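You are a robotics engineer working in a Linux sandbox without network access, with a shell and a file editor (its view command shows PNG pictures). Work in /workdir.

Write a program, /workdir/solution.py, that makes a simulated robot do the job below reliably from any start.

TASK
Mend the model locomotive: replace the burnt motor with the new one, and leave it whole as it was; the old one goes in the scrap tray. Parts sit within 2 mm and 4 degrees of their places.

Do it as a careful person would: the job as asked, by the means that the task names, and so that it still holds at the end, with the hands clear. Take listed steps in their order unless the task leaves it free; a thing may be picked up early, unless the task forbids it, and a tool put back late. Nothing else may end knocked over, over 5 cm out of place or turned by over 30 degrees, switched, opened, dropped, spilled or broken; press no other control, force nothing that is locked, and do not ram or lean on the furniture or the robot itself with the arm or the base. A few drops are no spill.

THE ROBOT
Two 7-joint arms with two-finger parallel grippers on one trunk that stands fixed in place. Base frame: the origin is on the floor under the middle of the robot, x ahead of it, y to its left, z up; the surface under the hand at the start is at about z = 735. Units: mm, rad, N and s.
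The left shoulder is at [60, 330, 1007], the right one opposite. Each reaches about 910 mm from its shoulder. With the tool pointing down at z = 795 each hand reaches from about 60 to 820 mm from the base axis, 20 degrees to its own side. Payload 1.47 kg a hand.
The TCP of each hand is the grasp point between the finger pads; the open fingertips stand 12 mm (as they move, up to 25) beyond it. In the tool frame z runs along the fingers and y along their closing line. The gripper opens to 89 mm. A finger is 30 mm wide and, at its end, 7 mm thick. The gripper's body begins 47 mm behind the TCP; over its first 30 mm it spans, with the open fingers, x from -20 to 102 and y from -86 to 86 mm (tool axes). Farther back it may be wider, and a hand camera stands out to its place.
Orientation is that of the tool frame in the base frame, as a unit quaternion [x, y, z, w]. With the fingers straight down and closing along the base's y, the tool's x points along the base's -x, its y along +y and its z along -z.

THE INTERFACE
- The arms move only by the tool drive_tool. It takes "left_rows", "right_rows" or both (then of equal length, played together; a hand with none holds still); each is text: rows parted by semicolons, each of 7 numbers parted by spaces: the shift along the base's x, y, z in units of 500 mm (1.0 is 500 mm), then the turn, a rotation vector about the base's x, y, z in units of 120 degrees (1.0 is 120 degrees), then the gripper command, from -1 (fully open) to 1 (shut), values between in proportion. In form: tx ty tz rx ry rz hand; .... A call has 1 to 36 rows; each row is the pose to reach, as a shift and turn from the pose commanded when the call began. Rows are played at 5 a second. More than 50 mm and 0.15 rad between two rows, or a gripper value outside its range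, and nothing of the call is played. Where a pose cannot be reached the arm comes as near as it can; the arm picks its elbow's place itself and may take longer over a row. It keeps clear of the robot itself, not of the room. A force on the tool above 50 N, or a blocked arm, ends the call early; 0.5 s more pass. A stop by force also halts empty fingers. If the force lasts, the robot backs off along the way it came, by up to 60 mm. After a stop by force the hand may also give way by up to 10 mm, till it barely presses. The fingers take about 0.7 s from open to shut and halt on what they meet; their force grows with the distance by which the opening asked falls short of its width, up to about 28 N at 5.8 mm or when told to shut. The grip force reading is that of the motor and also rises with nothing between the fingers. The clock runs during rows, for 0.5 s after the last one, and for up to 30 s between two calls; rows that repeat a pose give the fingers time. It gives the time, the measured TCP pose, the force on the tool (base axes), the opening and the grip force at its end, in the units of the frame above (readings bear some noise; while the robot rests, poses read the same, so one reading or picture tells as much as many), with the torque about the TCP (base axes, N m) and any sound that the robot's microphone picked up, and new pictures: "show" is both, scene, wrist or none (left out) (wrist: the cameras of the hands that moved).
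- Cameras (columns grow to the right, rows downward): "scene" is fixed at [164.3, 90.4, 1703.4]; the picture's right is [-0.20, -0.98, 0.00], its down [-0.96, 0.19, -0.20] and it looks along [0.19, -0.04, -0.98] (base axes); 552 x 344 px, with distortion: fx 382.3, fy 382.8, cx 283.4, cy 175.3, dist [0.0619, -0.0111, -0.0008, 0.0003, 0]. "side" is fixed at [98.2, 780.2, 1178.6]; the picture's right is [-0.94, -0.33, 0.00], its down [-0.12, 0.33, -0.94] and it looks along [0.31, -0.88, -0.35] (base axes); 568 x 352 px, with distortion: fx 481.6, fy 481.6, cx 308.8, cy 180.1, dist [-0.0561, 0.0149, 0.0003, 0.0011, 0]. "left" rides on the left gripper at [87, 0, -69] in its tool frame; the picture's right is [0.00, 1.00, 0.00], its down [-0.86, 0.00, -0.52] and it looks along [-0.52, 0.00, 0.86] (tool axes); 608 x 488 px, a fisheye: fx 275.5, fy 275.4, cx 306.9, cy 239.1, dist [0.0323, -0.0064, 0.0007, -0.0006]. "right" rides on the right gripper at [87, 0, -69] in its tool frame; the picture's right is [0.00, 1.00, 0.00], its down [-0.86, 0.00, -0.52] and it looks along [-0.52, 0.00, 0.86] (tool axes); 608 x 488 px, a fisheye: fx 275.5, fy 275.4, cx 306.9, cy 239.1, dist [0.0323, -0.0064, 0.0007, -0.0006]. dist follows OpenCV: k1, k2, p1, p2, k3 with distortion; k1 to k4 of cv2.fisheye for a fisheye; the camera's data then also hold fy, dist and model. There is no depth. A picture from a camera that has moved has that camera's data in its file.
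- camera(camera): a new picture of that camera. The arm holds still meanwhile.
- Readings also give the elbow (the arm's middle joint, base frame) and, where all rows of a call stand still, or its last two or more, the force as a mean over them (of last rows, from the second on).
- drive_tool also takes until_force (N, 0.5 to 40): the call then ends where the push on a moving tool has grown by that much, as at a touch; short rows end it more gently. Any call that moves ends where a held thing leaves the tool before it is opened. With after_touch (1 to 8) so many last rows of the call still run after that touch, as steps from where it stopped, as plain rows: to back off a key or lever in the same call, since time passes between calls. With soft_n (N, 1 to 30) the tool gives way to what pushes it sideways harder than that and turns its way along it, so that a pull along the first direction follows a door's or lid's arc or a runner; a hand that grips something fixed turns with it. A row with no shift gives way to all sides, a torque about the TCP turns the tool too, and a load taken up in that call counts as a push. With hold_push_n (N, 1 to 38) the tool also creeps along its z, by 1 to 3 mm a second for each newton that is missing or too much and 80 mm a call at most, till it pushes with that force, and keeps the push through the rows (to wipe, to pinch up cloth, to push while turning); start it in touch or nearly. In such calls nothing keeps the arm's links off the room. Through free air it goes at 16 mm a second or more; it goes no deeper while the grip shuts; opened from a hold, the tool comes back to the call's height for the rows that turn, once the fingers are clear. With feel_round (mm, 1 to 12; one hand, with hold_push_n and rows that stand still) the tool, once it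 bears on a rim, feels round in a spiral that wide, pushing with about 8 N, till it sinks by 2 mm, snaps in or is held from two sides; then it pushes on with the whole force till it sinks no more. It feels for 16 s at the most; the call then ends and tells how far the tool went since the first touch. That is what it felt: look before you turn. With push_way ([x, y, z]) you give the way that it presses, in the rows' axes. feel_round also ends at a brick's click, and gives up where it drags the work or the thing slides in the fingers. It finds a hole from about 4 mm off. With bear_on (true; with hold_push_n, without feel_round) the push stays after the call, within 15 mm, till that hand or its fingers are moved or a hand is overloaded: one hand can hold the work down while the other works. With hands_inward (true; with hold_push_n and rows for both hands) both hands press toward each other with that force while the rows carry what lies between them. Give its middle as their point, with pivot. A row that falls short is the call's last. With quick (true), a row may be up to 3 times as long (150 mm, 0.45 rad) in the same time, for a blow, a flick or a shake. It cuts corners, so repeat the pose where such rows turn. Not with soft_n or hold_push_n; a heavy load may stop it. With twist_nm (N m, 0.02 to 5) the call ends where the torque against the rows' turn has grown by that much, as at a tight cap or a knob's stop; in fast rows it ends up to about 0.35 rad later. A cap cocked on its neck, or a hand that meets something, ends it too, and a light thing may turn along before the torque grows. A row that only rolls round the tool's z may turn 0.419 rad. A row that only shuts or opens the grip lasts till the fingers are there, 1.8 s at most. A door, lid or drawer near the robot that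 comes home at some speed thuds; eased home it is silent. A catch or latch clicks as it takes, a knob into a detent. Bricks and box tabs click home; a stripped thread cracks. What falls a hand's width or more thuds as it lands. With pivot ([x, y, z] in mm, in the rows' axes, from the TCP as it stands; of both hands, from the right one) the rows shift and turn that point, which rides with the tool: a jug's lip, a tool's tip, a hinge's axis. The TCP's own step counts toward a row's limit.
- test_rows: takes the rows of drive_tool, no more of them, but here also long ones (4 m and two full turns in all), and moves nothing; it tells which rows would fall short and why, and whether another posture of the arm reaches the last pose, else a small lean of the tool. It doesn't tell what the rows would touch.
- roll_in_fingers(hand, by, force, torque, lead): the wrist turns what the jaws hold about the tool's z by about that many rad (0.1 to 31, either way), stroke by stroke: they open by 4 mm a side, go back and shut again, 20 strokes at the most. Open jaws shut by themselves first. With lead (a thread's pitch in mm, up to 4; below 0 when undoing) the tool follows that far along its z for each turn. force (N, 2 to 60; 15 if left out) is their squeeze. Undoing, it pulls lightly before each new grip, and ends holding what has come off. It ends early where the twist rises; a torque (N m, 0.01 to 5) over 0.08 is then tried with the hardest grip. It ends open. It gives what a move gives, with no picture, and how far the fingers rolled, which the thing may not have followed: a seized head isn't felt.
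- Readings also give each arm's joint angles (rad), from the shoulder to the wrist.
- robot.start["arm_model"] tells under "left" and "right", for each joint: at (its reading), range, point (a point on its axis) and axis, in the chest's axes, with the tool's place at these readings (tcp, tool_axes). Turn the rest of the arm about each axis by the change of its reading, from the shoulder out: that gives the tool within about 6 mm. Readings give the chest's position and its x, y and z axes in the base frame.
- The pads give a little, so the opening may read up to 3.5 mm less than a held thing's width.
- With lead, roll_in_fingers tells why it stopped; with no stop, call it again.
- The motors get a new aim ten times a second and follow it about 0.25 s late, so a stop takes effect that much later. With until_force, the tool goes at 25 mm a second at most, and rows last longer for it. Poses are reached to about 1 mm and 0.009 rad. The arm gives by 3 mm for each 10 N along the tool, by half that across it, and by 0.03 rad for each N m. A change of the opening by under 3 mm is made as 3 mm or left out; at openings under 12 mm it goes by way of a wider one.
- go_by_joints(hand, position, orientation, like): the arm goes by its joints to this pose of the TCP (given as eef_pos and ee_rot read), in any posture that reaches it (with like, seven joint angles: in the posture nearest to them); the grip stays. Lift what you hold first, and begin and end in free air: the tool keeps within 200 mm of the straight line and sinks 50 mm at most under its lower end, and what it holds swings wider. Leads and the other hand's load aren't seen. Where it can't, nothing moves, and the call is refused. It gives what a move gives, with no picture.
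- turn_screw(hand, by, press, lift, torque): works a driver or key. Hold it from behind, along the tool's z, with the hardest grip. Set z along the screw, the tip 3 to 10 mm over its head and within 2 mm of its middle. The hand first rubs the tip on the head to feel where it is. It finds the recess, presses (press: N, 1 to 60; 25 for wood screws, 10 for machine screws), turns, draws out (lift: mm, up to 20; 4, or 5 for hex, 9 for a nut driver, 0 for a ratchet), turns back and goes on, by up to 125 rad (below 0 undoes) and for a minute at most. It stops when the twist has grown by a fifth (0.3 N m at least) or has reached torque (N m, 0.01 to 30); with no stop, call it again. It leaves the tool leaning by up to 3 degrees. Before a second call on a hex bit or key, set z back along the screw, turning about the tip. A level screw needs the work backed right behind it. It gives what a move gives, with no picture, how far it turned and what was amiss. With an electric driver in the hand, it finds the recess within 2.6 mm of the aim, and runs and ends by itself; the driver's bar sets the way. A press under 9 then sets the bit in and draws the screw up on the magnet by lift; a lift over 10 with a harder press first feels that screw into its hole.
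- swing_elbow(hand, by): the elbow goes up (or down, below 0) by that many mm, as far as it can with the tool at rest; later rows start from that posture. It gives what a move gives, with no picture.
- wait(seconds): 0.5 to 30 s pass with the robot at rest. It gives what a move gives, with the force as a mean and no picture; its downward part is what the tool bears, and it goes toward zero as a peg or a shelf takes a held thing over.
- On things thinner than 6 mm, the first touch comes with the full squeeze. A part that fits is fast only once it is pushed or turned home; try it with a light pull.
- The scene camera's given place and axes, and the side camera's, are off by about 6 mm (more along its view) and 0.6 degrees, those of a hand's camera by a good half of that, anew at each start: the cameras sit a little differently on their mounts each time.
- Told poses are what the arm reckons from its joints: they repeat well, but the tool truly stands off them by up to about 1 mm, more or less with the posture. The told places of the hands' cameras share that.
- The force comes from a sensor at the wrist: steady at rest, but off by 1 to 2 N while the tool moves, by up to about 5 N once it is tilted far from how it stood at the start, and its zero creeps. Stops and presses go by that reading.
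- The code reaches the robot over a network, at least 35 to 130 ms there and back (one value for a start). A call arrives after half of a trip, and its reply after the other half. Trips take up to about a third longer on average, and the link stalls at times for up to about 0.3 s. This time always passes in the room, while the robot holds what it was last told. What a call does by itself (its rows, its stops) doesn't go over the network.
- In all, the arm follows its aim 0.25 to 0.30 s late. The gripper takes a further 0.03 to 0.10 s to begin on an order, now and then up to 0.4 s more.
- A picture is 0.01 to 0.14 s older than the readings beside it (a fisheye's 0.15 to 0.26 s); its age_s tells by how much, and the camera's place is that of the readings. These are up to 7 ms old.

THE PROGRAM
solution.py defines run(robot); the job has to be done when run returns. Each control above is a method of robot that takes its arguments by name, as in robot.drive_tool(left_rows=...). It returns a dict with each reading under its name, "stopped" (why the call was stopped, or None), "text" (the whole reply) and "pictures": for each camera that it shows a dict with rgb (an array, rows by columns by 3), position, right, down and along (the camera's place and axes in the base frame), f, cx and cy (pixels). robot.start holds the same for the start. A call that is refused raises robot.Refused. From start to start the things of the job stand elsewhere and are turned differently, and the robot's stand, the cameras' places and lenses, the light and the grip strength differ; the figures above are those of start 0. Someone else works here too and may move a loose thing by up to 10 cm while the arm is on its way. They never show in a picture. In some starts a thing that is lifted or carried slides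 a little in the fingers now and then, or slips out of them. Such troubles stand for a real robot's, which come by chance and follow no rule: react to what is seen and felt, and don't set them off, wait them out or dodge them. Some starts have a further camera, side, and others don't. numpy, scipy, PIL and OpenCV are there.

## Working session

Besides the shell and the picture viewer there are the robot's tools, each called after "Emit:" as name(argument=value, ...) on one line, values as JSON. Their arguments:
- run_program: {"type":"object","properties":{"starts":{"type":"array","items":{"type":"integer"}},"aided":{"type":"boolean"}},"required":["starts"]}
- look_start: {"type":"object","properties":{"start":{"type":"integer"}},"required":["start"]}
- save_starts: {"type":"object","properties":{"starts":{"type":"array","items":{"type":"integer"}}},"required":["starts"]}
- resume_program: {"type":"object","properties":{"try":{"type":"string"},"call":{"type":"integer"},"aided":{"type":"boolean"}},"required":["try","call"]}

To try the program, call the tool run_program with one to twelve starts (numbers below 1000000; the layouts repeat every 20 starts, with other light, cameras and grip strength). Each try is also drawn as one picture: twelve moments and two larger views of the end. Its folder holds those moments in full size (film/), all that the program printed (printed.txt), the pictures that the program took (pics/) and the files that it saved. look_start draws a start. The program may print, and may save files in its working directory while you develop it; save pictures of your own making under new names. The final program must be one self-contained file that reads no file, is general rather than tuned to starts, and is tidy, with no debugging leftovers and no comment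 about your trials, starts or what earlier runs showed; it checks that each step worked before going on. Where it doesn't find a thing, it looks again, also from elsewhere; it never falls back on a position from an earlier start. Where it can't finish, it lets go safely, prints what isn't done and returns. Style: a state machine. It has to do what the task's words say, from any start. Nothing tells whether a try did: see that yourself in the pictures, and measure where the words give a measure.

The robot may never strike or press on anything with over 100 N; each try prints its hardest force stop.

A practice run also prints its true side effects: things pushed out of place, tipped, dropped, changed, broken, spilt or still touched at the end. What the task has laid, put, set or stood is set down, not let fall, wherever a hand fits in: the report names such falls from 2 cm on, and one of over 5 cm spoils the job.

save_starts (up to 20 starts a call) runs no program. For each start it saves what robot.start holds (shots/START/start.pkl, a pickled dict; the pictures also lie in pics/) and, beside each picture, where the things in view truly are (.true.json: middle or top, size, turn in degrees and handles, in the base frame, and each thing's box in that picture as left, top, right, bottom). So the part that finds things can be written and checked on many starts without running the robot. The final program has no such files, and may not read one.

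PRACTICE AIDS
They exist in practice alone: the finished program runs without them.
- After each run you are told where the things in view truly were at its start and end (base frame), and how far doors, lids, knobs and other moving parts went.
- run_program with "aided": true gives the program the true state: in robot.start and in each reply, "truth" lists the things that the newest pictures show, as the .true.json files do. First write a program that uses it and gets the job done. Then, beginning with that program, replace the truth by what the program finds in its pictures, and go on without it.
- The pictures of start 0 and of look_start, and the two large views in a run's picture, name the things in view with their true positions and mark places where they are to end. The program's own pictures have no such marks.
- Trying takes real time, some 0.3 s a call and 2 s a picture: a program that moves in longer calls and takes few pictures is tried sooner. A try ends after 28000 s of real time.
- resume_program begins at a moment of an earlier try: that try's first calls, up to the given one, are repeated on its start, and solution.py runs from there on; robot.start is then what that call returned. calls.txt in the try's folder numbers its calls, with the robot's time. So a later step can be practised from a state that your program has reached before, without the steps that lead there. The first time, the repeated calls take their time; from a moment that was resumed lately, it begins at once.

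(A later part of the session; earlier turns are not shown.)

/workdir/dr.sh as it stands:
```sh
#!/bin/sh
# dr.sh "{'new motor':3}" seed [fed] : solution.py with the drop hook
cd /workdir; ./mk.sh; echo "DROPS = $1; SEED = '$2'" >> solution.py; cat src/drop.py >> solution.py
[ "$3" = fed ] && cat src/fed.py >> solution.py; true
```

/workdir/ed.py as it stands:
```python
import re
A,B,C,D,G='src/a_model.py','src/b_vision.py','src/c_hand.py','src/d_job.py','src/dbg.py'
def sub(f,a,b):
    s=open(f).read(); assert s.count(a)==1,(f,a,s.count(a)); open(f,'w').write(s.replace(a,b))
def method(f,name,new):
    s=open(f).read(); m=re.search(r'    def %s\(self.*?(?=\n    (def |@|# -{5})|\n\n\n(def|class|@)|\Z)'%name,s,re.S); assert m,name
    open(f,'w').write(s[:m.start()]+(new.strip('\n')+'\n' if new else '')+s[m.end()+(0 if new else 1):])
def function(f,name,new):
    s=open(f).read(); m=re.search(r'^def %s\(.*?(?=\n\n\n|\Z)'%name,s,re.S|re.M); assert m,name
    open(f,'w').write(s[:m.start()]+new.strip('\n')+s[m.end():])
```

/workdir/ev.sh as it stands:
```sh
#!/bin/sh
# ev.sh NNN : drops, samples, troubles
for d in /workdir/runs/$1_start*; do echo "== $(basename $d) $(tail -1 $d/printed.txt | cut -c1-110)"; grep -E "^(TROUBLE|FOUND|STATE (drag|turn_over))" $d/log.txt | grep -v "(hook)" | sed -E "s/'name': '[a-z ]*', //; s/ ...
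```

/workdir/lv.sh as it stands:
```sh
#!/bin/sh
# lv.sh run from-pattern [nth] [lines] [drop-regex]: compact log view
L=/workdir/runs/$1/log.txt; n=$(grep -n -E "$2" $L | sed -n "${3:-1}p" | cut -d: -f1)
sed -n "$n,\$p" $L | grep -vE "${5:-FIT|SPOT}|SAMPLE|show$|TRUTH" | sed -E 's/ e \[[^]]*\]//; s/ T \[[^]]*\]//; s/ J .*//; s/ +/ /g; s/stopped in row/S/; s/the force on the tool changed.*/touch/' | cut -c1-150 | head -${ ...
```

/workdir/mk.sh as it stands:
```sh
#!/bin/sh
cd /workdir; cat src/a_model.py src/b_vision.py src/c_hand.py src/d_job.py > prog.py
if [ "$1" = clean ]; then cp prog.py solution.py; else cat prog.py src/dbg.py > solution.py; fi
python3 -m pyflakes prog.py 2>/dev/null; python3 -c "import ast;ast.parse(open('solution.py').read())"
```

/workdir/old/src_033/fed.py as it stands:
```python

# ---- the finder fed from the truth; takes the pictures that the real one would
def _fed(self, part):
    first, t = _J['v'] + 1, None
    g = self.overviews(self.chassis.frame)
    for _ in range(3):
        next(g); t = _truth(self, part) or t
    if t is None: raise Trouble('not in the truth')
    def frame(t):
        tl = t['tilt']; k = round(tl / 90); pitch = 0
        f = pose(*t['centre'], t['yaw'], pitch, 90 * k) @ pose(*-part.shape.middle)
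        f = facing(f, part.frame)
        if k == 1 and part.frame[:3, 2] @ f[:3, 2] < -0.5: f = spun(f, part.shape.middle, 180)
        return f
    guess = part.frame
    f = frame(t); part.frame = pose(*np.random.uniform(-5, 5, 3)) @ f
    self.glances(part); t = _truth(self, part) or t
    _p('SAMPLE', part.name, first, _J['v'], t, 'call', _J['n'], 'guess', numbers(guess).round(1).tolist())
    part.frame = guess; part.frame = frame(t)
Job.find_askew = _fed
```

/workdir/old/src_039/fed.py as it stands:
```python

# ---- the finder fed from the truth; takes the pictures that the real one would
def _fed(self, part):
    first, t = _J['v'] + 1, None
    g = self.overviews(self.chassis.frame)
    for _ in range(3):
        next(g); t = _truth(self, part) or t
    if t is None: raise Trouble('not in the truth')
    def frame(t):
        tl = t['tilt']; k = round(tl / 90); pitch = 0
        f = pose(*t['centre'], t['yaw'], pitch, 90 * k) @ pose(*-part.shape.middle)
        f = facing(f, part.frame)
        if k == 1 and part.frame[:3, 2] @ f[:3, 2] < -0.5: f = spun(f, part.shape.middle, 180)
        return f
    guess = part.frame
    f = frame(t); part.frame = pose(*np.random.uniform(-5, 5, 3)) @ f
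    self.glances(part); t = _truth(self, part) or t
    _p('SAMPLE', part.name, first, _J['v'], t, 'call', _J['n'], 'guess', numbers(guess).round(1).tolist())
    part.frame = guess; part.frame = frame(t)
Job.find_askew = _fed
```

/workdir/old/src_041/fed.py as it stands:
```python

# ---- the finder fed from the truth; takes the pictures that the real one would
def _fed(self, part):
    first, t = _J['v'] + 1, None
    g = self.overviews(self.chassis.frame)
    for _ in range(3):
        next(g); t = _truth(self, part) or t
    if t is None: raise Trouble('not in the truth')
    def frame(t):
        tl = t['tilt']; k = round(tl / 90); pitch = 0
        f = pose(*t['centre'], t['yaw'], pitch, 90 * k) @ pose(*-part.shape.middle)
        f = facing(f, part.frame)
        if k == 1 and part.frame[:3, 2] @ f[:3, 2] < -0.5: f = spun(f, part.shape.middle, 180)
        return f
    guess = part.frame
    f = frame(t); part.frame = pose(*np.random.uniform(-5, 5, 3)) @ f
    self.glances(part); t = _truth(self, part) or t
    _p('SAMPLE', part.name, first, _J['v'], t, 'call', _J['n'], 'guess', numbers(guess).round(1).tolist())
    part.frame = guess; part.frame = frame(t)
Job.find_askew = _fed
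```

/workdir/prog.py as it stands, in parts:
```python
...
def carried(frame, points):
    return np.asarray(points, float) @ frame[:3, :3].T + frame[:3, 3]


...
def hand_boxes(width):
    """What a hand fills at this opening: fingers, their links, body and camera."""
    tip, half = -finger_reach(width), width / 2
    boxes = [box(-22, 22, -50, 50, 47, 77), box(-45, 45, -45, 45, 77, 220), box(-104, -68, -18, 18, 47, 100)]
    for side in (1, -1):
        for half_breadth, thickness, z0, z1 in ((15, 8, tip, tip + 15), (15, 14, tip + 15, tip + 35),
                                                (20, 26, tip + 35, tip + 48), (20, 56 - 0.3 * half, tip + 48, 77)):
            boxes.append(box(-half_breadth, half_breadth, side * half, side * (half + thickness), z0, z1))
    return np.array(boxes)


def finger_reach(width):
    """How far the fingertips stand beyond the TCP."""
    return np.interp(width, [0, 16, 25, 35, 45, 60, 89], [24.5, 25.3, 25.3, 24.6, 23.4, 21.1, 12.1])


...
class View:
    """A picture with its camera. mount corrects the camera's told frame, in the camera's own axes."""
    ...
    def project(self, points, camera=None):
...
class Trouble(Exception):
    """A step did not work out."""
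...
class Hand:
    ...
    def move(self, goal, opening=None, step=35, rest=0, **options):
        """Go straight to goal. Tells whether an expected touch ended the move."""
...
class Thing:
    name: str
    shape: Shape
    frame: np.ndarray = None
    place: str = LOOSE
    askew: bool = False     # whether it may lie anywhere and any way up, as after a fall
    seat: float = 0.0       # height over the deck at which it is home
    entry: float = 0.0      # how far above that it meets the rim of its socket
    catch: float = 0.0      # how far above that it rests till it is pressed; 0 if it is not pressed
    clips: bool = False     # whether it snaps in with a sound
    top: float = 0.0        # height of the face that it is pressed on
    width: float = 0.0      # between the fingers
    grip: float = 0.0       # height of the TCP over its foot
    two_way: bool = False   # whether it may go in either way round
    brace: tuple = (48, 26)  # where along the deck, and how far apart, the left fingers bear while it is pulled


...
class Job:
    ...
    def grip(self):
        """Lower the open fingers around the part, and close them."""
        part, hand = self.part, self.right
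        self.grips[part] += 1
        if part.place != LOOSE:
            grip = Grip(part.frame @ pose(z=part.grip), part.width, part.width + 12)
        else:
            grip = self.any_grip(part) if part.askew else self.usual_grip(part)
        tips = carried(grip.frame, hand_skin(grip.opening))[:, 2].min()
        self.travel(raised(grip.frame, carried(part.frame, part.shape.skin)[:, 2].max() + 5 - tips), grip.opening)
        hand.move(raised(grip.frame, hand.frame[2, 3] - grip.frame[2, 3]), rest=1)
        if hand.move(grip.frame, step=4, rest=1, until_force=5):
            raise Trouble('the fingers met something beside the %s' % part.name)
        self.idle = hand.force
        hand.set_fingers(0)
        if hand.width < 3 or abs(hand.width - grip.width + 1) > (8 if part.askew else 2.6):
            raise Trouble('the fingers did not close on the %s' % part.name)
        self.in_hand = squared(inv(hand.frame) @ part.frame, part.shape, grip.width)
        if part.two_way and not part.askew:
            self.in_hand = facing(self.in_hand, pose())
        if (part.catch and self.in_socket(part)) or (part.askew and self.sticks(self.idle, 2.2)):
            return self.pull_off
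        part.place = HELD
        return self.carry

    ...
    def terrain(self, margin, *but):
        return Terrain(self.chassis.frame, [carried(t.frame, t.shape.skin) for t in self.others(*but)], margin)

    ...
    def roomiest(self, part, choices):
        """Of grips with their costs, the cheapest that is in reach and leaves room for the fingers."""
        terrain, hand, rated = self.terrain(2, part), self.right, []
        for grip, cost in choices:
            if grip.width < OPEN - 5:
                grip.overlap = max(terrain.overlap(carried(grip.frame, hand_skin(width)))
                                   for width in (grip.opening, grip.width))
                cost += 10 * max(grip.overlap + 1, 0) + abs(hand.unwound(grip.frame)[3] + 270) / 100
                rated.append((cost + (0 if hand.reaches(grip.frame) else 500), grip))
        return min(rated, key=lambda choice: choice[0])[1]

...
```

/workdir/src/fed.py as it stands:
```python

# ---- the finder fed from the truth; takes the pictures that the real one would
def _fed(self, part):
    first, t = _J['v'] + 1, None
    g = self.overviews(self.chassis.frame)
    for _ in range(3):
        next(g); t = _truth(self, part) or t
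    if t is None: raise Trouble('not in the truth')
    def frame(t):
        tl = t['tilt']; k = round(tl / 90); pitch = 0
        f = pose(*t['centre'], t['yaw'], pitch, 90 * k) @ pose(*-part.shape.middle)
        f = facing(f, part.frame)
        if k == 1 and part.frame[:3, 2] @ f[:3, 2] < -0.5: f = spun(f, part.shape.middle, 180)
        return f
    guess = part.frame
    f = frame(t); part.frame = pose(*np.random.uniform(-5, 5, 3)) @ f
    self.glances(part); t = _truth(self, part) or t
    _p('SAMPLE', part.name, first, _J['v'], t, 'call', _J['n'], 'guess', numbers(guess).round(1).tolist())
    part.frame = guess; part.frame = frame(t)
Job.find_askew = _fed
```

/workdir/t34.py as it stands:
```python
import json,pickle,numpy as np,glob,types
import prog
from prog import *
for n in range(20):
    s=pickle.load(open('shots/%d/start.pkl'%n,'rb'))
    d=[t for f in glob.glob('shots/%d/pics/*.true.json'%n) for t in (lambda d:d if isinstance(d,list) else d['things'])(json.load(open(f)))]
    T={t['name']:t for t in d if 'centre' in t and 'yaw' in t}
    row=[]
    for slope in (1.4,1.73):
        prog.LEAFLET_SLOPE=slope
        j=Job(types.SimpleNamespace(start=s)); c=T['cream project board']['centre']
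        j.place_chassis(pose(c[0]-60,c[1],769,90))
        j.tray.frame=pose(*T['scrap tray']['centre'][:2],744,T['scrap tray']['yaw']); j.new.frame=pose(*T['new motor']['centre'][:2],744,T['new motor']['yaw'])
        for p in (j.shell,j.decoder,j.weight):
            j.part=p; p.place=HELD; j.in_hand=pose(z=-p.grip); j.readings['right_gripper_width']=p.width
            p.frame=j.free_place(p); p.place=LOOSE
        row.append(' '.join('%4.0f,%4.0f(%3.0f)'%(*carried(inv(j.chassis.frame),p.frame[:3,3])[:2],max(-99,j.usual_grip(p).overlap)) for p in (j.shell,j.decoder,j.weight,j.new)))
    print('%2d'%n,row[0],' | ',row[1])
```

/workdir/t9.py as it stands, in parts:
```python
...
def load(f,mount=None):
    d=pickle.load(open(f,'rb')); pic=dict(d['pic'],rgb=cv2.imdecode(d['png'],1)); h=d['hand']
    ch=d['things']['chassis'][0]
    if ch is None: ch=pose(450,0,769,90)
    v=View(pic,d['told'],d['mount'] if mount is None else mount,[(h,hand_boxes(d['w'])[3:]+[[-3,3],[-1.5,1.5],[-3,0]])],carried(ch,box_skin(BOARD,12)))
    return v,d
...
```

```bash
cd /workdir; ./ev.sh 042 130 | grep -v "fingers met" | cut -c1-130; grep DROP runs/042_start79/log.txt
```

```text
== 042_start76 The locomotive is mended.
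FOUND decoder at [-12.  -3.  30.] err [ 1.  1. -0.] yaw-0 pitch-1 roll-1 tilt 1/2 scores 1.48 v 14 call 119
FOUND decoder at [-175.  -49.  -16.] err [-1.  1.  0.] yaw-1 pitch-0 roll+3 tilt 3/0 scores 1.49 v 21 call 163
FOUND new motor at [-22. -54. -15.] err [0. 1. 1.] yaw-0 pitch+0 roll-0 tilt 0/0 scores 1.42 v 39 call 270
FOUND new motor at [ -9. -69. -15.] err [ 0.  1. -0.] yaw+1 pitch-0 roll+180 tilt 180/180 scores 1.45 v 50 call 311
STATE turn_over new motor
FOUND new motor at [  1. -64. -15.] err [0. 1. 1.] yaw+1 pitch-0 roll-0 tilt 1/0 scores 1.46 v 58 call 359
FOUND new motor at [ -9. -42. -17.] err [0. 1. 0.] yaw+1 pitch+0 roll+90 tilt 90/90 scores 1.53 v 69 call 395
FOUND new motor at [-179.   -4.  -17.] err [0. 1. 1.] yaw+1 pitch+0 roll+90 tilt 90/90 scores 1.43 v 76 call 432
STATE turn_over new motor
FOUND new motor at [  2. -63. -15.] err [0. 1. 1.] yaw-0 pitch-1 roll+1 tilt 1/0 scores 1.46 v 84 call 480
FOUND weight at [109.  59.  -8.] err [-1.  1. -1.] yaw-0 pitch+7 roll+1 tilt 7/7 scores 1.44 v 96 call 558
FOUND weight at [-192.   -1.  -14.] err [-0.  0.  1.] yaw-0 pitch-0 roll+0 tilt 0/0 scores 1.40 v 103 call 596
FOUND decoder at [-82. -97. -17.] err [0. 2. 1.] yaw+1 pitch+0 roll-62 tilt 62/61 scores 1.56 v 117 call 668
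STATE drag decoder
FOUND decoder at [ -91. -112.  -17.] err [-2.  2.  3.] yaw-2 pitch+3 roll+67 tilt 67/61 scores 1.10 v 124 call 690
STATE drag decoder
FOUND decoder at [-104.  -47.  -16.] err [-0.  1.  1.] yaw-0 pitch+0 roll+179 tilt 179/180 scores 1.46 v 131 call 711
STATE drag decoder
FOUND decoder at [-97. -70. -16.] err [0. 1. 1.] yaw-0 pitch+0 roll+178 tilt 178/180 scores 1.49 v 138 call 732
STATE turn_over decoder
FOUND decoder at [-150.  -67.  -16.] err [1. 1. 0.] yaw-0 pitch+0 roll+1 tilt 1/0 scores 1.62 v 146 call 781
== 042_start77 The locomotive is mended.
FOUND decoder at [-69.  89. -16.] err [-0. -1.  2.] yaw-0 pitch+0 roll-90 tilt 90/94 scores 1.45 v 14 call 125
STATE turn_over decoder
FOUND decoder at [-175.   64.  -17.] err [-0.  0.  1.] yaw-0 pitch-0 roll+0 tilt 0/0 scores 1.69 v 22 call 173
FOUND new motor at [ -6.  85. -18.] err [-0.  0.  2.] yaw+0 pitch+0 roll+89 tilt 89/90 scores 1.66 v 40 call 272
STATE turn_over new motor
FOUND new motor at [-63. 106. -16.] err [-0. -1.  1.] yaw-0 pitch+0 roll+0 tilt 0/0 scores 1.52 v 48 call 321
FOUND new motor at [-64. 110. -16.] err [-0. -1.  2.] yaw-0 pitch-0 roll-0 tilt 0/0 scores 1.41 v 57 call 349
FOUND new motor at [-34.  75. -18.] err [-0. -1.  2.] yaw+0 pitch-0 roll-90 tilt 90/90 scores 1.52 v 68 call 384
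STATE turn_over new motor
FOUND new motor at [-51. 112. -16.] err [ 0. -1.  2.] yaw-0 pitch+0 roll-1 tilt 1/0 scores 1.35 v 76 call 432
FOUND weight at [-168.    5.  -12.] err [ 0. -1.  1.] yaw-0 pitch-2 roll-2 tilt 3/3 scores 1.48 v 88 call 512
FOUND decoder at [-176.   64.  -17.] err [-1. -0.  1.] yaw-0 pitch+0 roll+1 tilt 1/0 scores 1.71 v 100 call 574
== 042_start78 The locomotive is mended.
FOUND decoder at [  5. -75. -16.] err [-0.  0.  0.] yaw-0 pitch+0 roll+1 tilt 1/0 scores 1.71 v 14 call 127
FOUND new motor at [-41.  55. -14.] err [0. 0. 0.] yaw+0 pitch+0 roll-0 tilt 0/0 scores 1.56 v 32 call 228
FOUND new motor at [-25.  59. -16.] err [ 0. -0.  0.] yaw-0 pitch-0 roll-90 tilt 90/90 scores 1.62 v 43 call 263
STATE turn_over new motor
FOUND new motor at [-70.  98. -14.] err [-0.  0.  0.] yaw+0 pitch+0 roll-0 tilt 0/0 scores 1.50 v 51 call 313
FOUND new motor at [-69.  98. -14.] err [-0. -1.  0.] yaw+0 pitch-0 roll+0 tilt 0/0 scores 1.58 v 60 call 342
FOUND weight at [-71.  71. -14.] err [-0. -0.  1.] yaw+0 pitch+0 roll+90 tilt 90/90 scores 1.35 v 74 call 431
STATE turn_over weight
FOUND weight at [-86. 102. -14.] err [-0.  0. -0.] yaw+0 pitch-0 roll+1 tilt 1/0 scores 1.47 v 82 call 479
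FOUND decoder at [  6. -75. -16.] err [1. 0. 1.] yaw-0 pitch-0 roll-14 tilt 14/0 scores 1.50 v 94 call 543
FOUND decoder at [-84. 118. -16.] err [-0. -1.  0.] yaw+0 pitch+0 roll-0 tilt 0/0 scores 1.71 v 101 call 576
== 042_start79 Not done: the new motor is not in place; the weight is not in place; the decoder is not in place; the shell is
FOUND decoder at [152. 144. -16.] err [ 0. -1.  1.] yaw+0 pitch+0 roll-0 tilt 1/0 scores 1.71 v 14 call 122
FOUND new motor at [-97. 137. -15.] err [-0. -0.  1.] yaw-0 pitch+0 roll+1 tilt 1/0 scores 1.42 v 30 call 218
FOUND new motor at [-65.  93.  10.] err [-1. -0.  1.] yaw+0 pitch-1 roll+0 tilt 1/0 scores 1.47 v 39 call 247
FOUND new motor at [-123.   74.  -15.] err [-1.  0.  1.] yaw+0 pitch+0 roll-0 tilt 0/0 scores 1.45 v 46 call 278
FOUND new motor at [-66.  42. -15.] err [-0. -0.  1.] yaw+0 pitch-0 roll+0 tilt 0/0 scores 1.54 v 55 call 310
FOUND new motor at [-66.  42. -15.] err [-0. -0.  1.] yaw+0 pitch+0 roll-0 tilt 0/0 scores 1.50 v 63 call 334
FOUND new motor at [-66.  42. -15.] err [-0. -0.  1.] yaw+1 pitch-0 roll-1 tilt 1/0 scores 1.49 v 71 call 358
FOUND new motor at [-66.  42. -15.] err [ 0. -0.  1.] yaw+1 pitch-0 roll-0 tilt 0/0 scores 1.48 v 79 call 382
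FOUND new motor at [-66.  42. -15.] err [-0. -0.  1.] yaw+1 pitch+0 roll-0 tilt 0/0 scores 1.53 v 87 call 406
FOUND new motor at [-66.  42. -15.] err [ 0. -0.  1.] yaw+1 pitch+0 roll-0 tilt 0/0 scores 1.48 v 95 call 430
FOUND new motor at [-66.  42. -15.] err [-0. -0.  1.] yaw+0 pitch+0 roll+0 tilt 0/0 scores 1.48 v 103 call 454
FOUND new motor at [-66.  42. -15.] err [-0. -0.  1.] yaw+1 pitch+0 roll+0 tilt 1/0 scores 1.48 v 111 call 478
DROP decoder loose at (array([152.1, 144.4, -15.9]), 'yaw', -90.0, 'tilt', 0) call 103
DROP new motor home at (array([-96.8, 136.9, -14.9]), 'yaw', -2.0, 'tilt', 0) call 199
DROP new motor home at (array([-65.2,  92.6,  10.1]), 'yaw', -30.0, 'tilt', 0) call 228
DROP new motor home at (array([-65.6,  41.6, -14.9]), 'yaw', -91.0, 'tilt', 0) call 288
```

```bash
cd /workdir; n=$(grep -c "DROP" runs/042_start79/log.txt); ./lv.sh 042_start79 "^DROP" $n 75 "SPOT" | cut -c1-120 | sed -E 's/ L[-0-9.]+//' | tail -52
```

```text
 FIT v58 h20 [416.5 -1.2 752.8 -91.6 0.4 87.4] chg [ 0. 0.9 2.6 -0.4 1.1 -2.6] sup 0.53 slack 4 4
 FIT v58 h20 [ 408. -1. 763.9 -90.8 0.9 -179.9] chg [ 0.2 0.9 0.3 -1.9 -0.9 0.1] sup 0.60 slack 4 4
 FIT v58 h20 [398.2 -0.7 752.7 -90.5 1. -91.3] chg [ 0.4 -0.8 -0.6 1. -2.3 -1.4] sup 0.45 slack 4 4
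FOUND new motor at [-66. 42. -15.] err [-0. -0. 1.] yaw+0 pitch-0 roll+0 tilt 0/0 scores 1.54 v 55 call 310
STATE grip new motor t=518.8
 311 r n4 [ 407.5 -5.6 816.5 -270.6 -0.2 -0.4] F [-0.2 0. 0. ] w 23.8 
 312 r n1 [ 407.9 -4.6 817.5 -270.2 0.2 0.2] F [-0.1 0. 0. ] w 23.8 
 313 r n3 [ 408.9 -4.8 805.7 -270.6 0.1 -0.1] F [ 0.1 0.1 -0.1] w 23.8 until_force
 314 r n2 [ 407.5 -4.9 805.7 -270.6 0.2 -0. ] F [ 0.2 -0.1 0.2] w 23.8 
 315 r n8 [ 407.6 -4.7 786.5 -270.6 0.2 -0.1] F [-0.3 0. 0.8] w 23.8 S 7 (right hand): touch
TROUBLE grip the fingers met something beside the new motor
STATE recover new motor t=529.0
 316 l n1 [445.9 399.9 943.7 90.5 62. -0.1] F [ 0. -0.9 0.2] w 44.9 
 317 r n3 [ 407.6 -5.2 821.6 -270.6 0.1 -0.1] F [ 0. -0.1 0. ] w 23.8 
STATE survey new motor t=531.0
 318 r n12 [ 407.8 -5. 998.9 -270.8 -0.2 -0.1] F [ 0. 0. -0.2] w 23.8 
 319 r n1 [ 429.8 15.2 999.4 -269.5 0.2 -0.1] F [-0.4 0.2 0.1] w 23.8 
STATE choose new motor t=536.1
STATE search new motor t=536.1
 321 r n1 [ 429.6 15. 999.5 -269.5 0.1 -0.1] F [0.2 0.1 0. ] w 23.8 
 323 r n5 [ 378.8 133.6 998.5 -269.4 0.2 0.3] F [ 0.1 -0.1 -0.1] w 23.8 
 325 r n8 [ 360.1 -85.3 998.6 -269.3 -0.2 0.2] F [ 0.2 -0.1 0. ] w 23.8 
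 327 r n8 [ 314.1 55.4 821.1 -264.4 -0. 0.2] F [ 0.1 0.1 -0.2] w 88.8 
 329 r n5 [ 412.9 -25.9 822.4 -264.4 -0.1 0.2] F [0. 0. 0.] w 88.8 
 331 r n5 [ 493.2 73.2 820.6 -263.8 0.1 0.2] F [ 0.3 -0.2 0.1] w 88.8 
 333 r n4 [ 399.7 102.7 821.8 -264. -0.1 -0.4] F [-0.1 -0.2 -0.2] w 88.8 
 FIT v66 h25 [333.8 65.6 744. 77.9 0.2 -0.3] chg [-0.1 0. 0.1 0. 0.2 -0.3] sup 0.90 slack 7 0.7
 FIT v66 h23 [516.8 58.3 744. 90.4 0.1 -0.1] chg [-0.1 0. 0.1 -0.1 0.1 -0.1] sup 0.84 slack 7 0.7
 FIT v66 h20 [407.9 -1.2 744.6 -90.6 -0. 0.1] chg [ 0. -1. 0.7 1.5 -0. 0.1] sup 0.85 slack 4 4
 FIT v66 h20 [416.7 -1.6 751.8 -90.4 -0.4 91. ] chg [ 0.1 -0.1 2.3 0.4 1.7 1. ] sup 0.48 slack 4 4
 FIT v66 h20 [408.1 -1.2 764.2 -90.9 0.7 179.7] chg [ 0.1 0.8 -0. -1.3 -0.7 -0.3] sup 0.63 slack 4 4
 FIT v66 h20 [397.2 -0.9 753.7 -91.4 -0.4 -93.6] chg [ 0.2 -1.8 -1.5 -0.4 -0.7 -3.6] sup 0.45 slack 4 4
FOUND new motor at [-66. 42. -15.] err [-0. -0. 1.] yaw+0 pitch+0 roll-0 tilt 0/0 scores 1.50 v 63 call 334
STATE grip new motor t=559.9
 335 r n4 [ 407.4 -5.1 817.3 -270.5 -0.2 -0.1] F [ 0. -0.5 -0.1] w 24.1 
 336 r n1 [ 408.5 -5.1 817.1 -271. 0.4 -0.1] F [ 0. -0.1 -0.4] w 24.1 
 337 r n3 [ 407.3 -5. 805.6 -270.6 -0.1 -0.1] F [ 0.1 -0.1 -0.1] w 24.1 until_force
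 338 r n2 [ 408.5 -5. 805.5 -270.6 -0.2 0.4] F [-0.1 -0.1 -0.2] w 24.1 
 339 r n8 [ 408.3 -5.4 786.5 -270.6 -0.1 -0.1] F [-0.3 -0.4 0.6] w 24.1 S 8 (right hand): touch
TROUBLE grip the fingers met something beside the new motor
STATE recover new motor t=569.6
 340 l n1 [445.9 399.9 943.7 90.5 62. -0.1] F [ 0.1 -0.9 0.2] w 44.9 
 341 r n3 [ 407.9 -5.3 821.7 -270.5 -0.1 -0.1] F [ 0. -0.4 -0.3] w 24.1 
STATE survey new motor t=571.6
 342 r n12 [ 408.2 -5.2 998.8 -270.6 -0.1 -0.1] F [ 0.3 -0.2 -0.2] w 24.1 
 343 r n1 [ 429.7 14.7 999.5 -269.6 -0.1 -0.1] F [ 0.1 -0.1 -0.1] w 24.1 
STATE choose new motor t=576.7
STATE search new motor t=576.7
 345 r n1 [ 429.4 14.3 998.5 -269.6 -0.1 -0.1] F [-0.1 -0.3 -0.1] w 24.1 
 347 r n5 [ 379. 136.2 999.9 -269.2 0. -0.2] F [0.1 0. 0.2] w 24.1 
 349 r n8 [ 359.7 -86.2 998.1 -269.5 -0.1 0.1] F [-0.1 0.1 0. ] w 24.1 
 351 r n8 [ 319.3 58.5 821.2 -266.9 0.2 -0.1] F [ 0.5 -0.3 0.4] w 88.8 
```

```bash
cd /workdir; cat > t35.py <<'EOF'
import pickle,glob,numpy as np,cv2
from prog import *
best=[]
for f in sorted(glob.glob('runs/042_start7[69]/v*.pkl')):
    d=pickle.load(open(f,'rb'))
    if 15<d['w']<40 and d['hand'][2,3]>950: best.append((f,d))
print([(f[-12:],d['w']) for f,d in best][:12])
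tiles=[]
for f,d in (best[0],best[-1]):
    p=dict(d['pic']); p['rgb']=cv2.imdecode(d['png'],1)
    v=View(p,d['told'],d['mount'],[],np.zeros((1,3)))
    tip=-finger_reach(d['w']); c=v.project(carried(d['hand'],[(-15,0,tip+18)]))[0]
    k=4; im=cv2.resize((255*(p['rgb'][...,::-1]/255)**0.55).astype(np.uint8),None,fx=k,fy=k,interpolation=cv2.INTER_CUBIC)
    for b in hand_boxes(d['w'])[[3,4,5,7,8,9]]:
        for x,col in ((-15,(0,255,0)),(15,(0,0,255))):
            q=[(x,b[1,0],b[2,0]),(x,b[1,1],b[2,0]),(x,b[1,1],b[2,1]),(x,b[1,0],b[2,1])]
            cv2.polylines(im,[((v.project(carried(d['hand'],q))+.5)*k).astype(np.int32)],True,col,1)
    im=cv2.copyMakeBorder(im,400,400,400,400,0); x,y=(c*k).astype(int)+400
    tiles.append(im[y-260:y+260,x-350:x+350])
cv2.imwrite('m.png',np.hstack(tiles))
EOF
python3 t35.py
```

```text
[('t76/v021.pkl', 30.0), ('t76/v022.pkl', 30.0), ('t76/v023.pkl', 30.0), ('t76/v058.pkl', 27.2), ('t76/v059.pkl', 27.2), ('t76/v060.pkl', 27.2), ('t76/v084.pkl', 27.2), ('t76/v085.pkl', 27.2), ('t76/v086.pkl', 27.2), ('t76/v103.pkl', 31.2), ('t76/v104.pkl', 31.2), ('t76/v105.pkl', 31.2)]
```

View /workdir/m.png

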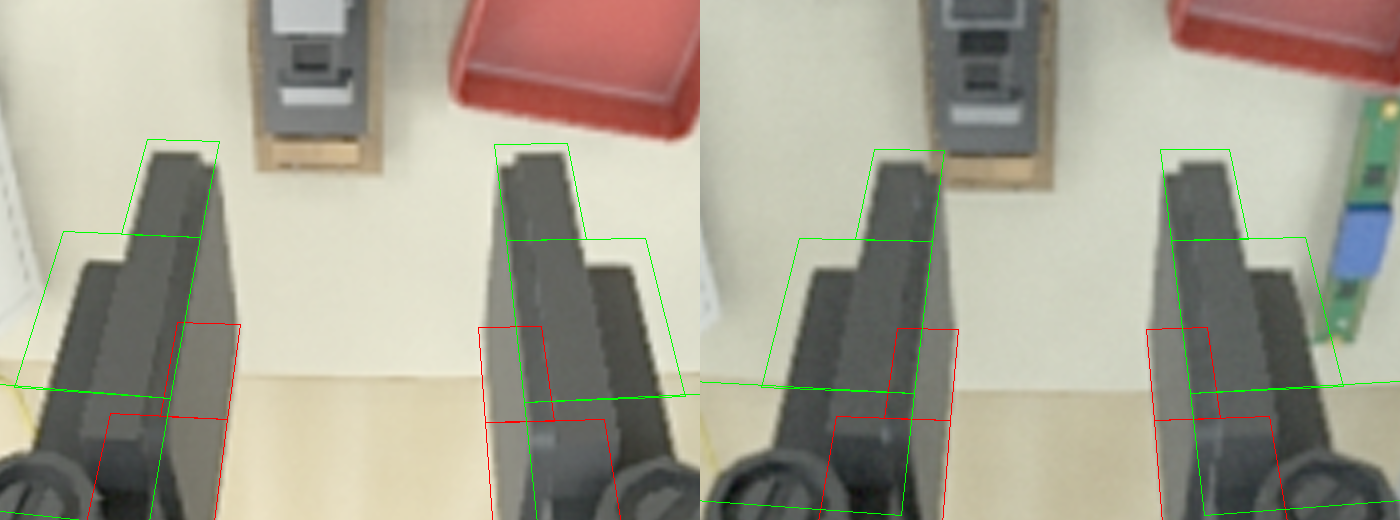

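```bash
cd /workdir
python3 - <<'EOF'
from ed import *
sub(A, """        for half_breadth, thickness, z0, z1 in ((15, 8, tip, tip + 15), (15, 14, tip + 15, tip + 35),
""", """        for half_breadth, thickness, z0, z1 in ((15, 8, tip, tip + 35), (9, 16, tip + 7, tip + 35),
""")
sub(A, '''"""What a hand fills at this opening: fingers, their links, body and camera."""''', '''"""What a hand fills at this opening: body and camera, then the fingers with their ribs and links."""''')
sub(D, """    two_way: bool = False """, """    room: float = 2.0       # that the fingers are given around it; it grows each time that they meet something
    two_way: bool = False """)
sub(D, """        if hand.move(grip.frame, step=4, rest=1, until_force=5):
            raise Trouble('the fingers met""", """        if hand.move(grip.frame, step=4, rest=1, until_force=5):
            part.room = min(part.room + 2, 8)
            raise Trouble('the fingers met""")
sub(D, "terrain, hand, rated = self.terrain(2, part), self.right, []", "terrain, hand, rated = self.terrain(part.room, part), self.right, []")
EOF
./mk.sh; sed -i 's/for slope in (1.4,1.73):/for room in (2,8):/; s/prog.LEAFLET_SLOPE=slope/pass/; s/        row.append/        for p in j.parts: p.room=room\n        row.append/' t34.py; python3 t34.py
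```

```text
 0 -158, -64(-26)  -12, 161(-99)   -1, -67(-15)  -44,  61(-35)  |  -158, -64(-16)  -12, 161(-99)   -1, -67(-15)  -44,  61(-35)
 1 -152, -65(-26)  168,  95(-58)   -1, -67(-15) -169,  57(-39)  |  -152, -65(-16)  168,  95(-58)   -1, -67(-15) -169,  57(-36)
 2 -158,  97(-51) -114, 161(-16) -199, -31(-99)  -64, -69(-11)  |  -158,  97(-33) -114, 161( -6) -199, -31(-99)  -64, -69( -7)
 3 -158, -65(-26)   60, -67(-15) -199,  -1( -4)  -62, 160(-99)  |  -158, -65(-16)   60, -67(-15) -199,  -1( -3)  -62, 160(-99)
 4  -26, 152(-99) -174, -67(-29)   -1, -67(-15) -151,  66(-89)  |   -26, 152(-99) -174, -67(-18)   -1, -67(-15) -151,  66(-47)
 5 -158, -65(-26) -162,  65(-36) -121, 131(-45)   10,  71(-25)  |  -158, -65(-16) -162,  65(-36) -121, 131(-39)   10,  71(-11)
 6 -146, 134(-99)  -66, -67(-15)  167, 161(-99) -179,  13(-47)  |  -146, 134(-99)  -66, -67(-15)  167, 161(-99) -179,  13(-34)
 7  -44, 152(-99) -174, -67(-29)  -49, -67(-13) -162,  55(-45)  |   -44, 152(-99) -174, -67(-18)  -49, -67(-13) -162,  55(-45)
 8  -92, 133(-51) -150,  65(-23) -193, -55(-47)  -33, -75(-10)  |   -92, 133(-40) -150,  65(-23) -193, -55(-37)  -33, -75( -3)
 9 -158, 115(-99) -150, -67(-29) -193,  -1(-45)   21,  69(-17)  |  -158, 115(-99) -150, -67(-18) -193,  -1(-39)   21,  69(-14)
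10  -32, 152(-99) -174, -67(-29)  -25, -67(-13) -193,  82(-99)  |   -32, 152(-99) -174, -67(-18)  -25, -67(-13) -193,  82(-99)
11 -158, -65(-26)   60, -67(-15) -199,  -1( -4)  -80, 126(-99)  |  -158, -65(-16)   60, -67(-15) -199,  -1( -3)  -80, 126(-99)
12  -92, 134(-99)  -66, -67(-15)   59, -67(-13) -169,  10(-30)  |   -92, 134(-99)  -66, -67(-15)   59, -67(-13) -169,  10( -6)
13 -158, -64(-26)    6, 161(-99)   -7, -67(-15) -139, 153(-99)  |  -158, -64(-16)    6, 161(-99)   -7, -67(-15) -139, 153(-99)
14 -128, -64(-15) -156, 149(-99)  155, 101(-56) -179,  39(-36)  |  -128, -64( -3) -156, 149(-99)  155, 101(-56) -179,  39(-36)
15  -38, 152(-99) -174, -67(-29)   -1, -67(-15) -164,  60(-35)  |   -38, 152(-99) -174, -67(-18)   -1, -67(-15) -164,  60(-30)
16 -158, 115(-99) -174, -49(-60)  173,  95(-56)  -23, -54(-13)  |  -158, 115(-99) -174, -49(-49)  173,  95(-56)  -23, -54(  8)
17 -158, -64(-26)   60, -67(-15) -175,  65(-99)  -54, 158(-99)  |  -158, -64(-16)   60, -67(-15) -175,  65(-99)  -54, 158(-99)
18 -158, -64(-26)   60, -67(-15) -199,  -1( -4)  -76, 106(-99)  |  -158, -64(-16)   60, -67(-15) -199,  -1( -4)  -76, 106(-99)
19 -158, -64(-26)  168, 161(-99)   -7, -67(-15) -109, 163(-54)  |  -158, -64(-16)  168, 161(-99)   -7, -67(-15) -109, 163(-30)
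```

```bash
cd /workdir; ./dr.sh "{'decoder':2,'new motor':3,'weight':1,'burnt motor':1}" e
```

```text
(no output)
```

Emit:
run_program(starts=[79,80,81,82], aided=true)

```text
start 79: the program ran to its end; ended at 1167 s after 727 calls; force stops 0; side effects: none; picture: runs/043_start79/film.png
truly, at the start (base frame, mm): new motor middle [287.0, -44.0, 754.0], turned 38.0 degrees; locomotive shell middle [450.0, 65.0, 790.0], turned -90.0 degrees; scrap tray top [334.0, 66.0, 748.0], turned 78.0 degrees; locomotive chassis middle [450.0, 65.0, 770.0], turned -90.0 degrees; scrap tray middle [334.0, 66.0, 756.0], turned 78.0 degrees; cream project board middle [510.0, 65.0, 749.0], turned -90.0 degrees; locomotive leaflet middle [667.0, 65.0, 877.0], turned -90.0 degrees; blue lead middle [540.0, 471.0, 737.0]; yellow lead middle [625.0, 471.0, 737.0]
truly, at the end (base frame, mm): new motor middle [449.0, 64.0, 775.0], turned 90.0 degrees; locomotive shell middle [449.0, 64.0, 790.0], turned -90.0 degrees; burnt motor middle [328.0, 67.0, 756.0], turned -102.0 degrees; scrap tray top [334.0, 66.0, 748.0], turned 78.0 degrees; scrap tray middle [334.0, 66.0, 756.0], turned 78.0 degrees; locomotive chassis middle [449.0, 64.0, 770.0], turned -90.0 degrees; blue lead middle [540.0, 471.0, 737.0]; cream project board middle [510.0, 65.0, 749.0], turned -90.0 degrees; yellow lead middle [625.0, 471.0, 737.0]; blue plug middle [520.0, 625.0, 741.0], turned -180.0 degrees; blue plug middle [560.0, 625.0, 741.0], turned -180.0 degrees; locomotive leaflet middle [667.0, 65.0, 877.0], turned -90.0 degrees; yellow plug middle [605.0, 625.0, 741.0], turned -180.0 degrees; yellow plug middle [645.0, 625.0, 741.0], turned -180.0 degrees
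carry: the right hand was stopped: the held thing left the tool (hook)
carry: the right hand was stopped: the held thing left the tool (hook)
carry: the right hand was stopped: the held thing left the tool (hook)
carry: the right hand was stopped: the held thing left the tool (hook)
carry: the right hand was stopped: the held thing left the tool (hook)
carry: the right hand was stopped: the held thing left the tool (hook)
locate: the weight is not in its seat
carry: the right hand was stopped: the held thing left the tool (hook)
The locomotive is mended.

start 80: the program ran to its end; ended at 765 s after 424 calls; force stops 0; side effects: none; picture: runs/043_start80/film.png
truly, at the start (base frame, mm): new motor middle [389.0, -29.0, 754.0], turned -175.0 degrees; locomotive shell middle [450.0, 15.0, 790.0], turned -90.0 degrees; scrap tray top [335.0, 180.0, 748.0], turned -90.0 degrees; scrap tray middle [335.0, 180.0, 756.0], turned -90.0 degrees; locomotive leaflet middle [667.0, 15.0, 877.0], turned -90.0 degrees; locomotive chassis middle [450.0, 15.0, 770.0], turned -90.0 degrees; cream project board middle [510.0, 15.0, 749.0], turned -90.0 degrees; blue lead middle [540.0, 421.0, 737.0]; yellow lead middle [625.0, 421.0, 737.0]
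truly, at the end (base frame, mm): new motor middle [415.0, -44.0, 754.0], turned -89.0 degrees; bridge weight middle [516.0, 14.0, 755.0], turned -90.0 degrees; decoder board middle [337.0, 6.0, 753.0], turned -90.0 degrees; locomotive shell middle [507.0, -139.0, 765.0], turned -89.0 degrees; burnt motor middle [335.0, 181.0, 758.0], turned 91.0 degrees; scrap tray top [335.0, 180.0, 748.0], turned -90.0 degrees; blue lead middle [540.0, 421.0, 737.0]; scrap tray middle [335.0, 180.0, 756.0], turned -90.0 degrees; yellow lead middle [625.0, 421.0, 737.0]; blue plug middle [520.0, 575.0, 741.0], turned -180.0 degrees; locomotive chassis middle [449.0, 14.0, 770.0], turned -90.0 degrees; blue plug middle [560.0, 575.0, 741.0], turned -180.0 degrees; yellow plug middle [605.0, 575.0, 741.0], turned -180.0 degrees; locomotive leaflet middle [667.0, 15.0, 877.0], turned -90.0 degrees; cream project board middle [510.0, 15.0, 749.0], turned -90.0 degrees; yellow plug middle [645.0, 575.0, 741.0], turned -180.0 degrees
carry: something is in the way
carry: the right hand was stopped: stopped in row 1 (right hand): the held thing left the tool; the commanded pose is now the measured one
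carry: the right hand was stopped: the held thing left the tool (hook)
carry: the right hand was stopped: the held thing left the tool (hook)
carry: the right hand was stopped: the held thing left the tool (hook)
carry: the right hand was stopped: the held thing left the tool (hook)
locate: the new motor is not in its seat
locate: the new motor is not in its seat
locate: the new motor is not in its seat
locate: the new motor is not in its seat
locate: the new motor is not in its seat
locate: the new motor is not in its seat
locate: the new motor is not in its seat
locate: the new motor is not in its seat
Not done: the new motor is not in place; the weight is not in place; the decoder is not in place; the shell is not in place

start 81: the program ran to its end; ended at 1453 s after 822 calls; force stops 0; side effects: none; picture: runs/043_start81/film.png
truly, at the start (base frame, mm): new motor middle [343.0, -204.0, 754.0], turned -172.0 degrees; locomotive shell middle [400.0, -35.0, 790.0], turned -90.0 degrees; scrap tray top [295.0, -42.0, 748.0], turned 119.0 degrees; locomotive leaflet middle [617.0, -35.0, 877.0], turned -90.0 degrees; locomotive chassis middle [400.0, -35.0, 770.0], turned -90.0 degrees; cream project board middle [460.0, -35.0, 749.0], turned -90.0 degrees; scrap tray middle [295.0, -42.0, 756.0], turned 119.0 degrees; blue lead middle [490.0, 371.0, 737.0]; yellow lead middle [575.0, 371.0, 737.0]
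truly, at the end (base frame, mm): new motor middle [399.0, -36.0, 775.0], turned 90.0 degrees; locomotive shell middle [399.0, -36.0, 790.0], turned -90.0 degrees; burnt motor middle [293.0, -44.0, 756.0], turned 117.0 degrees; scrap tray top [292.0, -44.0, 748.0], turned 118.0 degrees; scrap tray middle [292.0, -44.0, 756.0], turned 118.0 degrees; locomotive chassis middle [399.0, -36.0, 770.0], turned -90.0 degrees; blue lead middle [490.0, 371.0, 737.0]; cream project board middle [460.0, -35.0, 749.0], turned -90.0 degrees; yellow lead middle [575.0, 371.0, 737.0]; blue plug middle [470.0, 525.0, 741.0], turned -180.0 degrees; blue plug middle [510.0, 525.0, 741.0], turned -180.0 degrees; yellow plug middle [555.0, 525.0, 741.0], turned -180.0 degrees; locomotive leaflet middle [617.0, -35.0, 877.0], turned -90.0 degrees; yellow plug middle [595.0, 525.0, 741.0], turned -180.0 degrees
carry: the right hand was stopped: the held thing left the tool (hook)
carry: the right hand was stopped: the held thing left the tool (hook)
carry: the right hand was stopped: the held thing left the tool (hook)
carry: the right hand was stopped: the held thing left the tool (hook)
carry: the right hand was stopped: the held thing left the tool (hook)
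carry: the right hand was stopped: the held thing left the tool (hook)
carry: the right hand was stopped: stopped in row 6 (right hand): the held thing left the tool; the commanded pose is now the measured one
carry: the right hand was stopped: the held thing left the tool (hook)
The locomotive is mended.

start 82: the program ran to its end; ended at 1637 s after 840 calls; force stops 0; side effects: none; picture: runs/043_start82/film.png
truly, at the start (base frame, mm): new motor middle [469.0, -49.0, 754.0], turned 96.0 degrees; locomotive shell middle [400.0, 15.0, 790.0], turned -90.0 degrees; scrap tray top [307.0, 53.0, 748.0], turned 93.0 degrees; locomotive chassis middle [400.0, 15.0, 770.0], turned -90.0 degrees; locomotive leaflet middle [617.0, 15.0, 877.0], turned -90.0 degrees; scrap tray middle [307.0, 53.0, 756.0], turned 93.0 degrees; cream project board middle [460.0, 15.0, 749.0], turned -90.0 degrees; blue lead middle [490.0, 421.0, 737.0]; yellow lead middle [575.0, 421.0, 737.0]
truly, at the end (base frame, mm): new motor middle [396.0, -21.0, 792.0], turned -90.0 degrees; bridge weight middle [305.0, 199.0, 755.0], turned -90.0 degrees; decoder board middle [455.0, -160.0, 753.0], turned -91.0 degrees; locomotive shell middle [302.0, -142.0, 765.0], turned -90.0 degrees; burnt motor middle [302.0, 51.0, 756.0], turned -88.0 degrees; scrap tray top [301.0, 52.0, 748.0], turned 93.0 degrees; blue lead middle [490.0, 421.0, 737.0]; yellow lead middle [575.0, 421.0, 737.0]; blue plug middle [470.0, 574.0, 741.0], turned 180.0 degrees; locomotive chassis middle [399.0, 14.0, 770.0], turned -90.0 degrees; blue plug middle [510.0, 574.0, 741.0], turned -180.0 degrees; yellow plug middle [555.0, 574.0, 741.0], turned -180.0 degrees; locomotive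 leaflet middle [617.0, 15.0, 877.0], turned -90.0 degrees; scrap tray middle [301.0, 52.0, 756.0], turned 93.0 degrees; cream project board middle [460.0, 15.0, 749.0], turned -90.0 degrees; yellow plug middle [595.0, 574.0, 741.0], turned 180.0 degrees
carry: the right hand was stopped: the held thing left the tool (hook)
carry: the right hand was stopped: the held thing left the tool (hook)
carry: the right hand was stopped: the held thing left the tool (hook)
carry: the right hand was stopped: the held thing left the tool (hook)
search: the new motor is not to be found
search: the new motor is not to be found
search: the new motor is not to be found
search: the new motor is not to be found
search: the new motor is not to be found
search: the new motor is not to be found
search: the new motor is not to be found
search: the new motor is not to be found
Not done: the new motor is not in place; the weight is not in place; the decoder is not in place; the shell is not in place
```

```bash
cd /workdir; grep -E "^(STATE|TROUBLE|DROP|FOUND)" runs/043_start80/log.txt | sed -E 's/ J .*//; s/STATE //; s/ t=([0-9]+)\.[0-9]/@\1/' | grep -v choose | cut -c1-90 | head -62 | tr '\n' ';'; echo; echo; ./lv.sh 043_start80 "STATE grip shell" 1 60 "SPOT|FIT| l n" | cut -c1-130 | sed -E 's/ L[-0-9.]+//' | tail -32
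```

```text
find_locomotive None@0;measure_locomotive None@13;survey None@60;locate shell@66;grip shell@70;pull_off shell@76;carry shell@116;TROUBLE carry something is in the way;recover shell@124;survey shell@125;carry shell@138;TROUBLE carry the right hand was stopped: stopped in row 1 (right hand): the held thing le;recover shell@144;survey shell@146;search shell@152;FOUND shell at [-154.  -57.   -3.] err [-0. -1. -0.] yaw-0 pitch+0 roll-0 tilt 0/0 scores ;locate decoder@175;grip decoder@187;pull_off decoder@192;carry decoder@215;DROP decoder loose at (array([ -8.8, 111.9, -15.4]), 'yaw', -90.0, 'tilt', 0) call 122;TROUBLE carry the right hand was stopped: the held thing left the tool (hook);recover decoder@223;survey decoder@225;search decoder@230;FOUND decoder at [ -9. 112. -15.] err [-0. -1. -0.] yaw+0 pitch+0 roll+1 tilt 1/0 scores 1;locate weight@254;grip weight@262;carry weight@268;set_down weight@274;locate burnt motor@285;grip burnt motor@288;pull_off burnt motor@294;carry burnt motor@326;DROP burnt motor scrapped at (array([ 63. ,  33.8, -14.4]), 'yaw', -89.0, 'tilt', 0) call ;TROUBLE carry the right hand was stopped: the held thing left the tool (hook);recover burnt motor@333;survey burnt motor@335;search burnt motor@340;FOUND burnt motor at [ 63.  34. -14.] err [-0.  0.  0.] yaw-1 pitch-0 roll-1 tilt 1/0 scor;grip burnt motor@368;carry burnt motor@392;set_down burnt motor@409;search burnt motor@419;FOUND burnt motor at [166. 114. -10.] err [-1. -1.  1.] yaw-1 pitch+1 roll-0 tilt 1/0 scor;locate new motor@450;grip new motor@458;carry new motor@464;DROP new motor home at (array([-43. ,  50.8, -16.4]), 'yaw', 134.0, 'tilt', 90) call 256;TROUBLE carry the right hand was stopped: the held thing left the tool (hook);recover new motor@471;survey new motor@473;search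 new motor@478;FOUND new motor at [-43.  51. -16.] err [-0. -0.  0.] yaw-0 pitch+0 roll-89 tilt 89/90 sco;grip new motor@504;carry new motor@524;turn_over new motor@524;carry new motor@564;set_down new motor@569;search new motor@578;FOUND new motor at [-124.   75.  -14.] err [-0. -0.  0.] yaw+0 pitch-0 roll+1 tilt 1/0 sco;locate new motor@606;

 75 r n1 [ 513.8 -142.2 842.4 -269.8 -0.2 -0. ] F [0. 0. 0.2] w 0.0 S 1 (right hand): the held thing left the tool; the comma
TROUBLE carry the right hand was stopped: S 1 (right hand): the held thing left the tool; the commanded pose is now the measured o
STATE recover shell t=144.6
 77 r n3 [ 513.2 -142.4 877.2 -270. -0.2 -0.1] F [-0.2 0. -0.1] w 0.0 
STATE survey shell t=146.6
 78 r n9 [ 513.6 -142.4 998.6 -270. -0.2 -0.1] F [ 0.2 -0.1 -0.2] w 0.0 
 79 r n5 [ 429.5 -35.2 998.2 -270. -0.1 -0.1] F [-0.2 -0.3 0. ] w 0.0 
STATE choose shell t=152.1
STATE search shell t=152.1
 81 r n1 [ 430.5 -34.7 998.1 -270. 0.1 0.4] F [0. 0.2 0. ] w 0.0 
 83 r n5 [ 379.2 85.2 998.4 -270.2 0.3 -0.3] F [ 0. -0.4 -0.1] w 0.0 
 85 r n8 [ 359.8 -135.5 997.5 -270.2 -0.2 0.2] F [0.2 0.1 0.3] w 0.0 
 87 r n5 [ 419.3 -78.3 872.3 -269. 0. 0. ] F [0.3 0. 0. ] w 88.8 
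 89 r n5 [ 509.4 -166.8 872. -269.5 0.2 -0.1] F [0.5 0.3 0.2] w 88.8 
 91 r n5 [ 509.3 -37.1 872.6 -269.6 -0. 0.2] F [ 0. -0.2 0. ] w 88.8 
 93 r n1 [ 508.6 -37. 875.7 -269.5 -0.1 0.1] F [ 0. -0.1 0.2] w 88.8 
 94 r n4 [ 569.5 -126. 876.6 -269.5 -0.2 0.2] F [0.1 0.1 0.3] w 88.8 
FOUND shell at [-154. -57. -3.] err [-0. -1. -0.] yaw-0 pitch+0 roll-0 tilt 0/0 scores 1.48 v 13 call 95
STATE choose shell t=175.8
STATE locate decoder t=175.8
 96 r n7 [ 449.6 26.7 876.2 -269.8 -0.1 0.1] F [0.1 0. 0.5] w 88.8 
 97 r n3 [ 450. 27.7 833.4 -269.9 -0. 0.2] F [-0.1 -0.1 0.1] w 88.8 
 98 r n1 [ 449.3 27.2 833.5 -269.8 0.4 -0.2] F [0. 0. 0.3] w 88.8 until_force
STATE grip decoder t=187.1
 100 r n1 [ 448.6 14.9 830.8 -269.9 -0.2 -0.1] F [0. 0.1 0.2] w 31.6 
 101 r n2 [ 449.9 15.6 829.8 -269.9 -0.1 -0.1] F [-0.1 0.1 0.1] w 31.6 
 102 r n4 [ 448.5 15.6 819.1 -269.9 -0.1 -0.1] F [ 0. -0.1 0. ] w 31.6 until_force
 103 r n3 [ 448.6 15.6 819.3 -269.9 -0.2 -0. ] F [0.4 0. 0.4] w 18.8 
STATE pull_off decoder t=192.2
 112 r n3 [ 448.6 15.6 819.2 -269.9 -0.2 -0. ] F [ 1.5 0.6 -0.1] w 18.8 
 113 r n3 [ 448.6 15.4 819.2 -269.9 -0.2 -0. ] F [ 1.6 0.6 -2.7] w 18.8 
 114 r n3 [ 448.5 15.7 822.4 -269.9 -0.1 -0.1] F [ 0. 0.1 -0.2] w 18.8 heard: pop
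```

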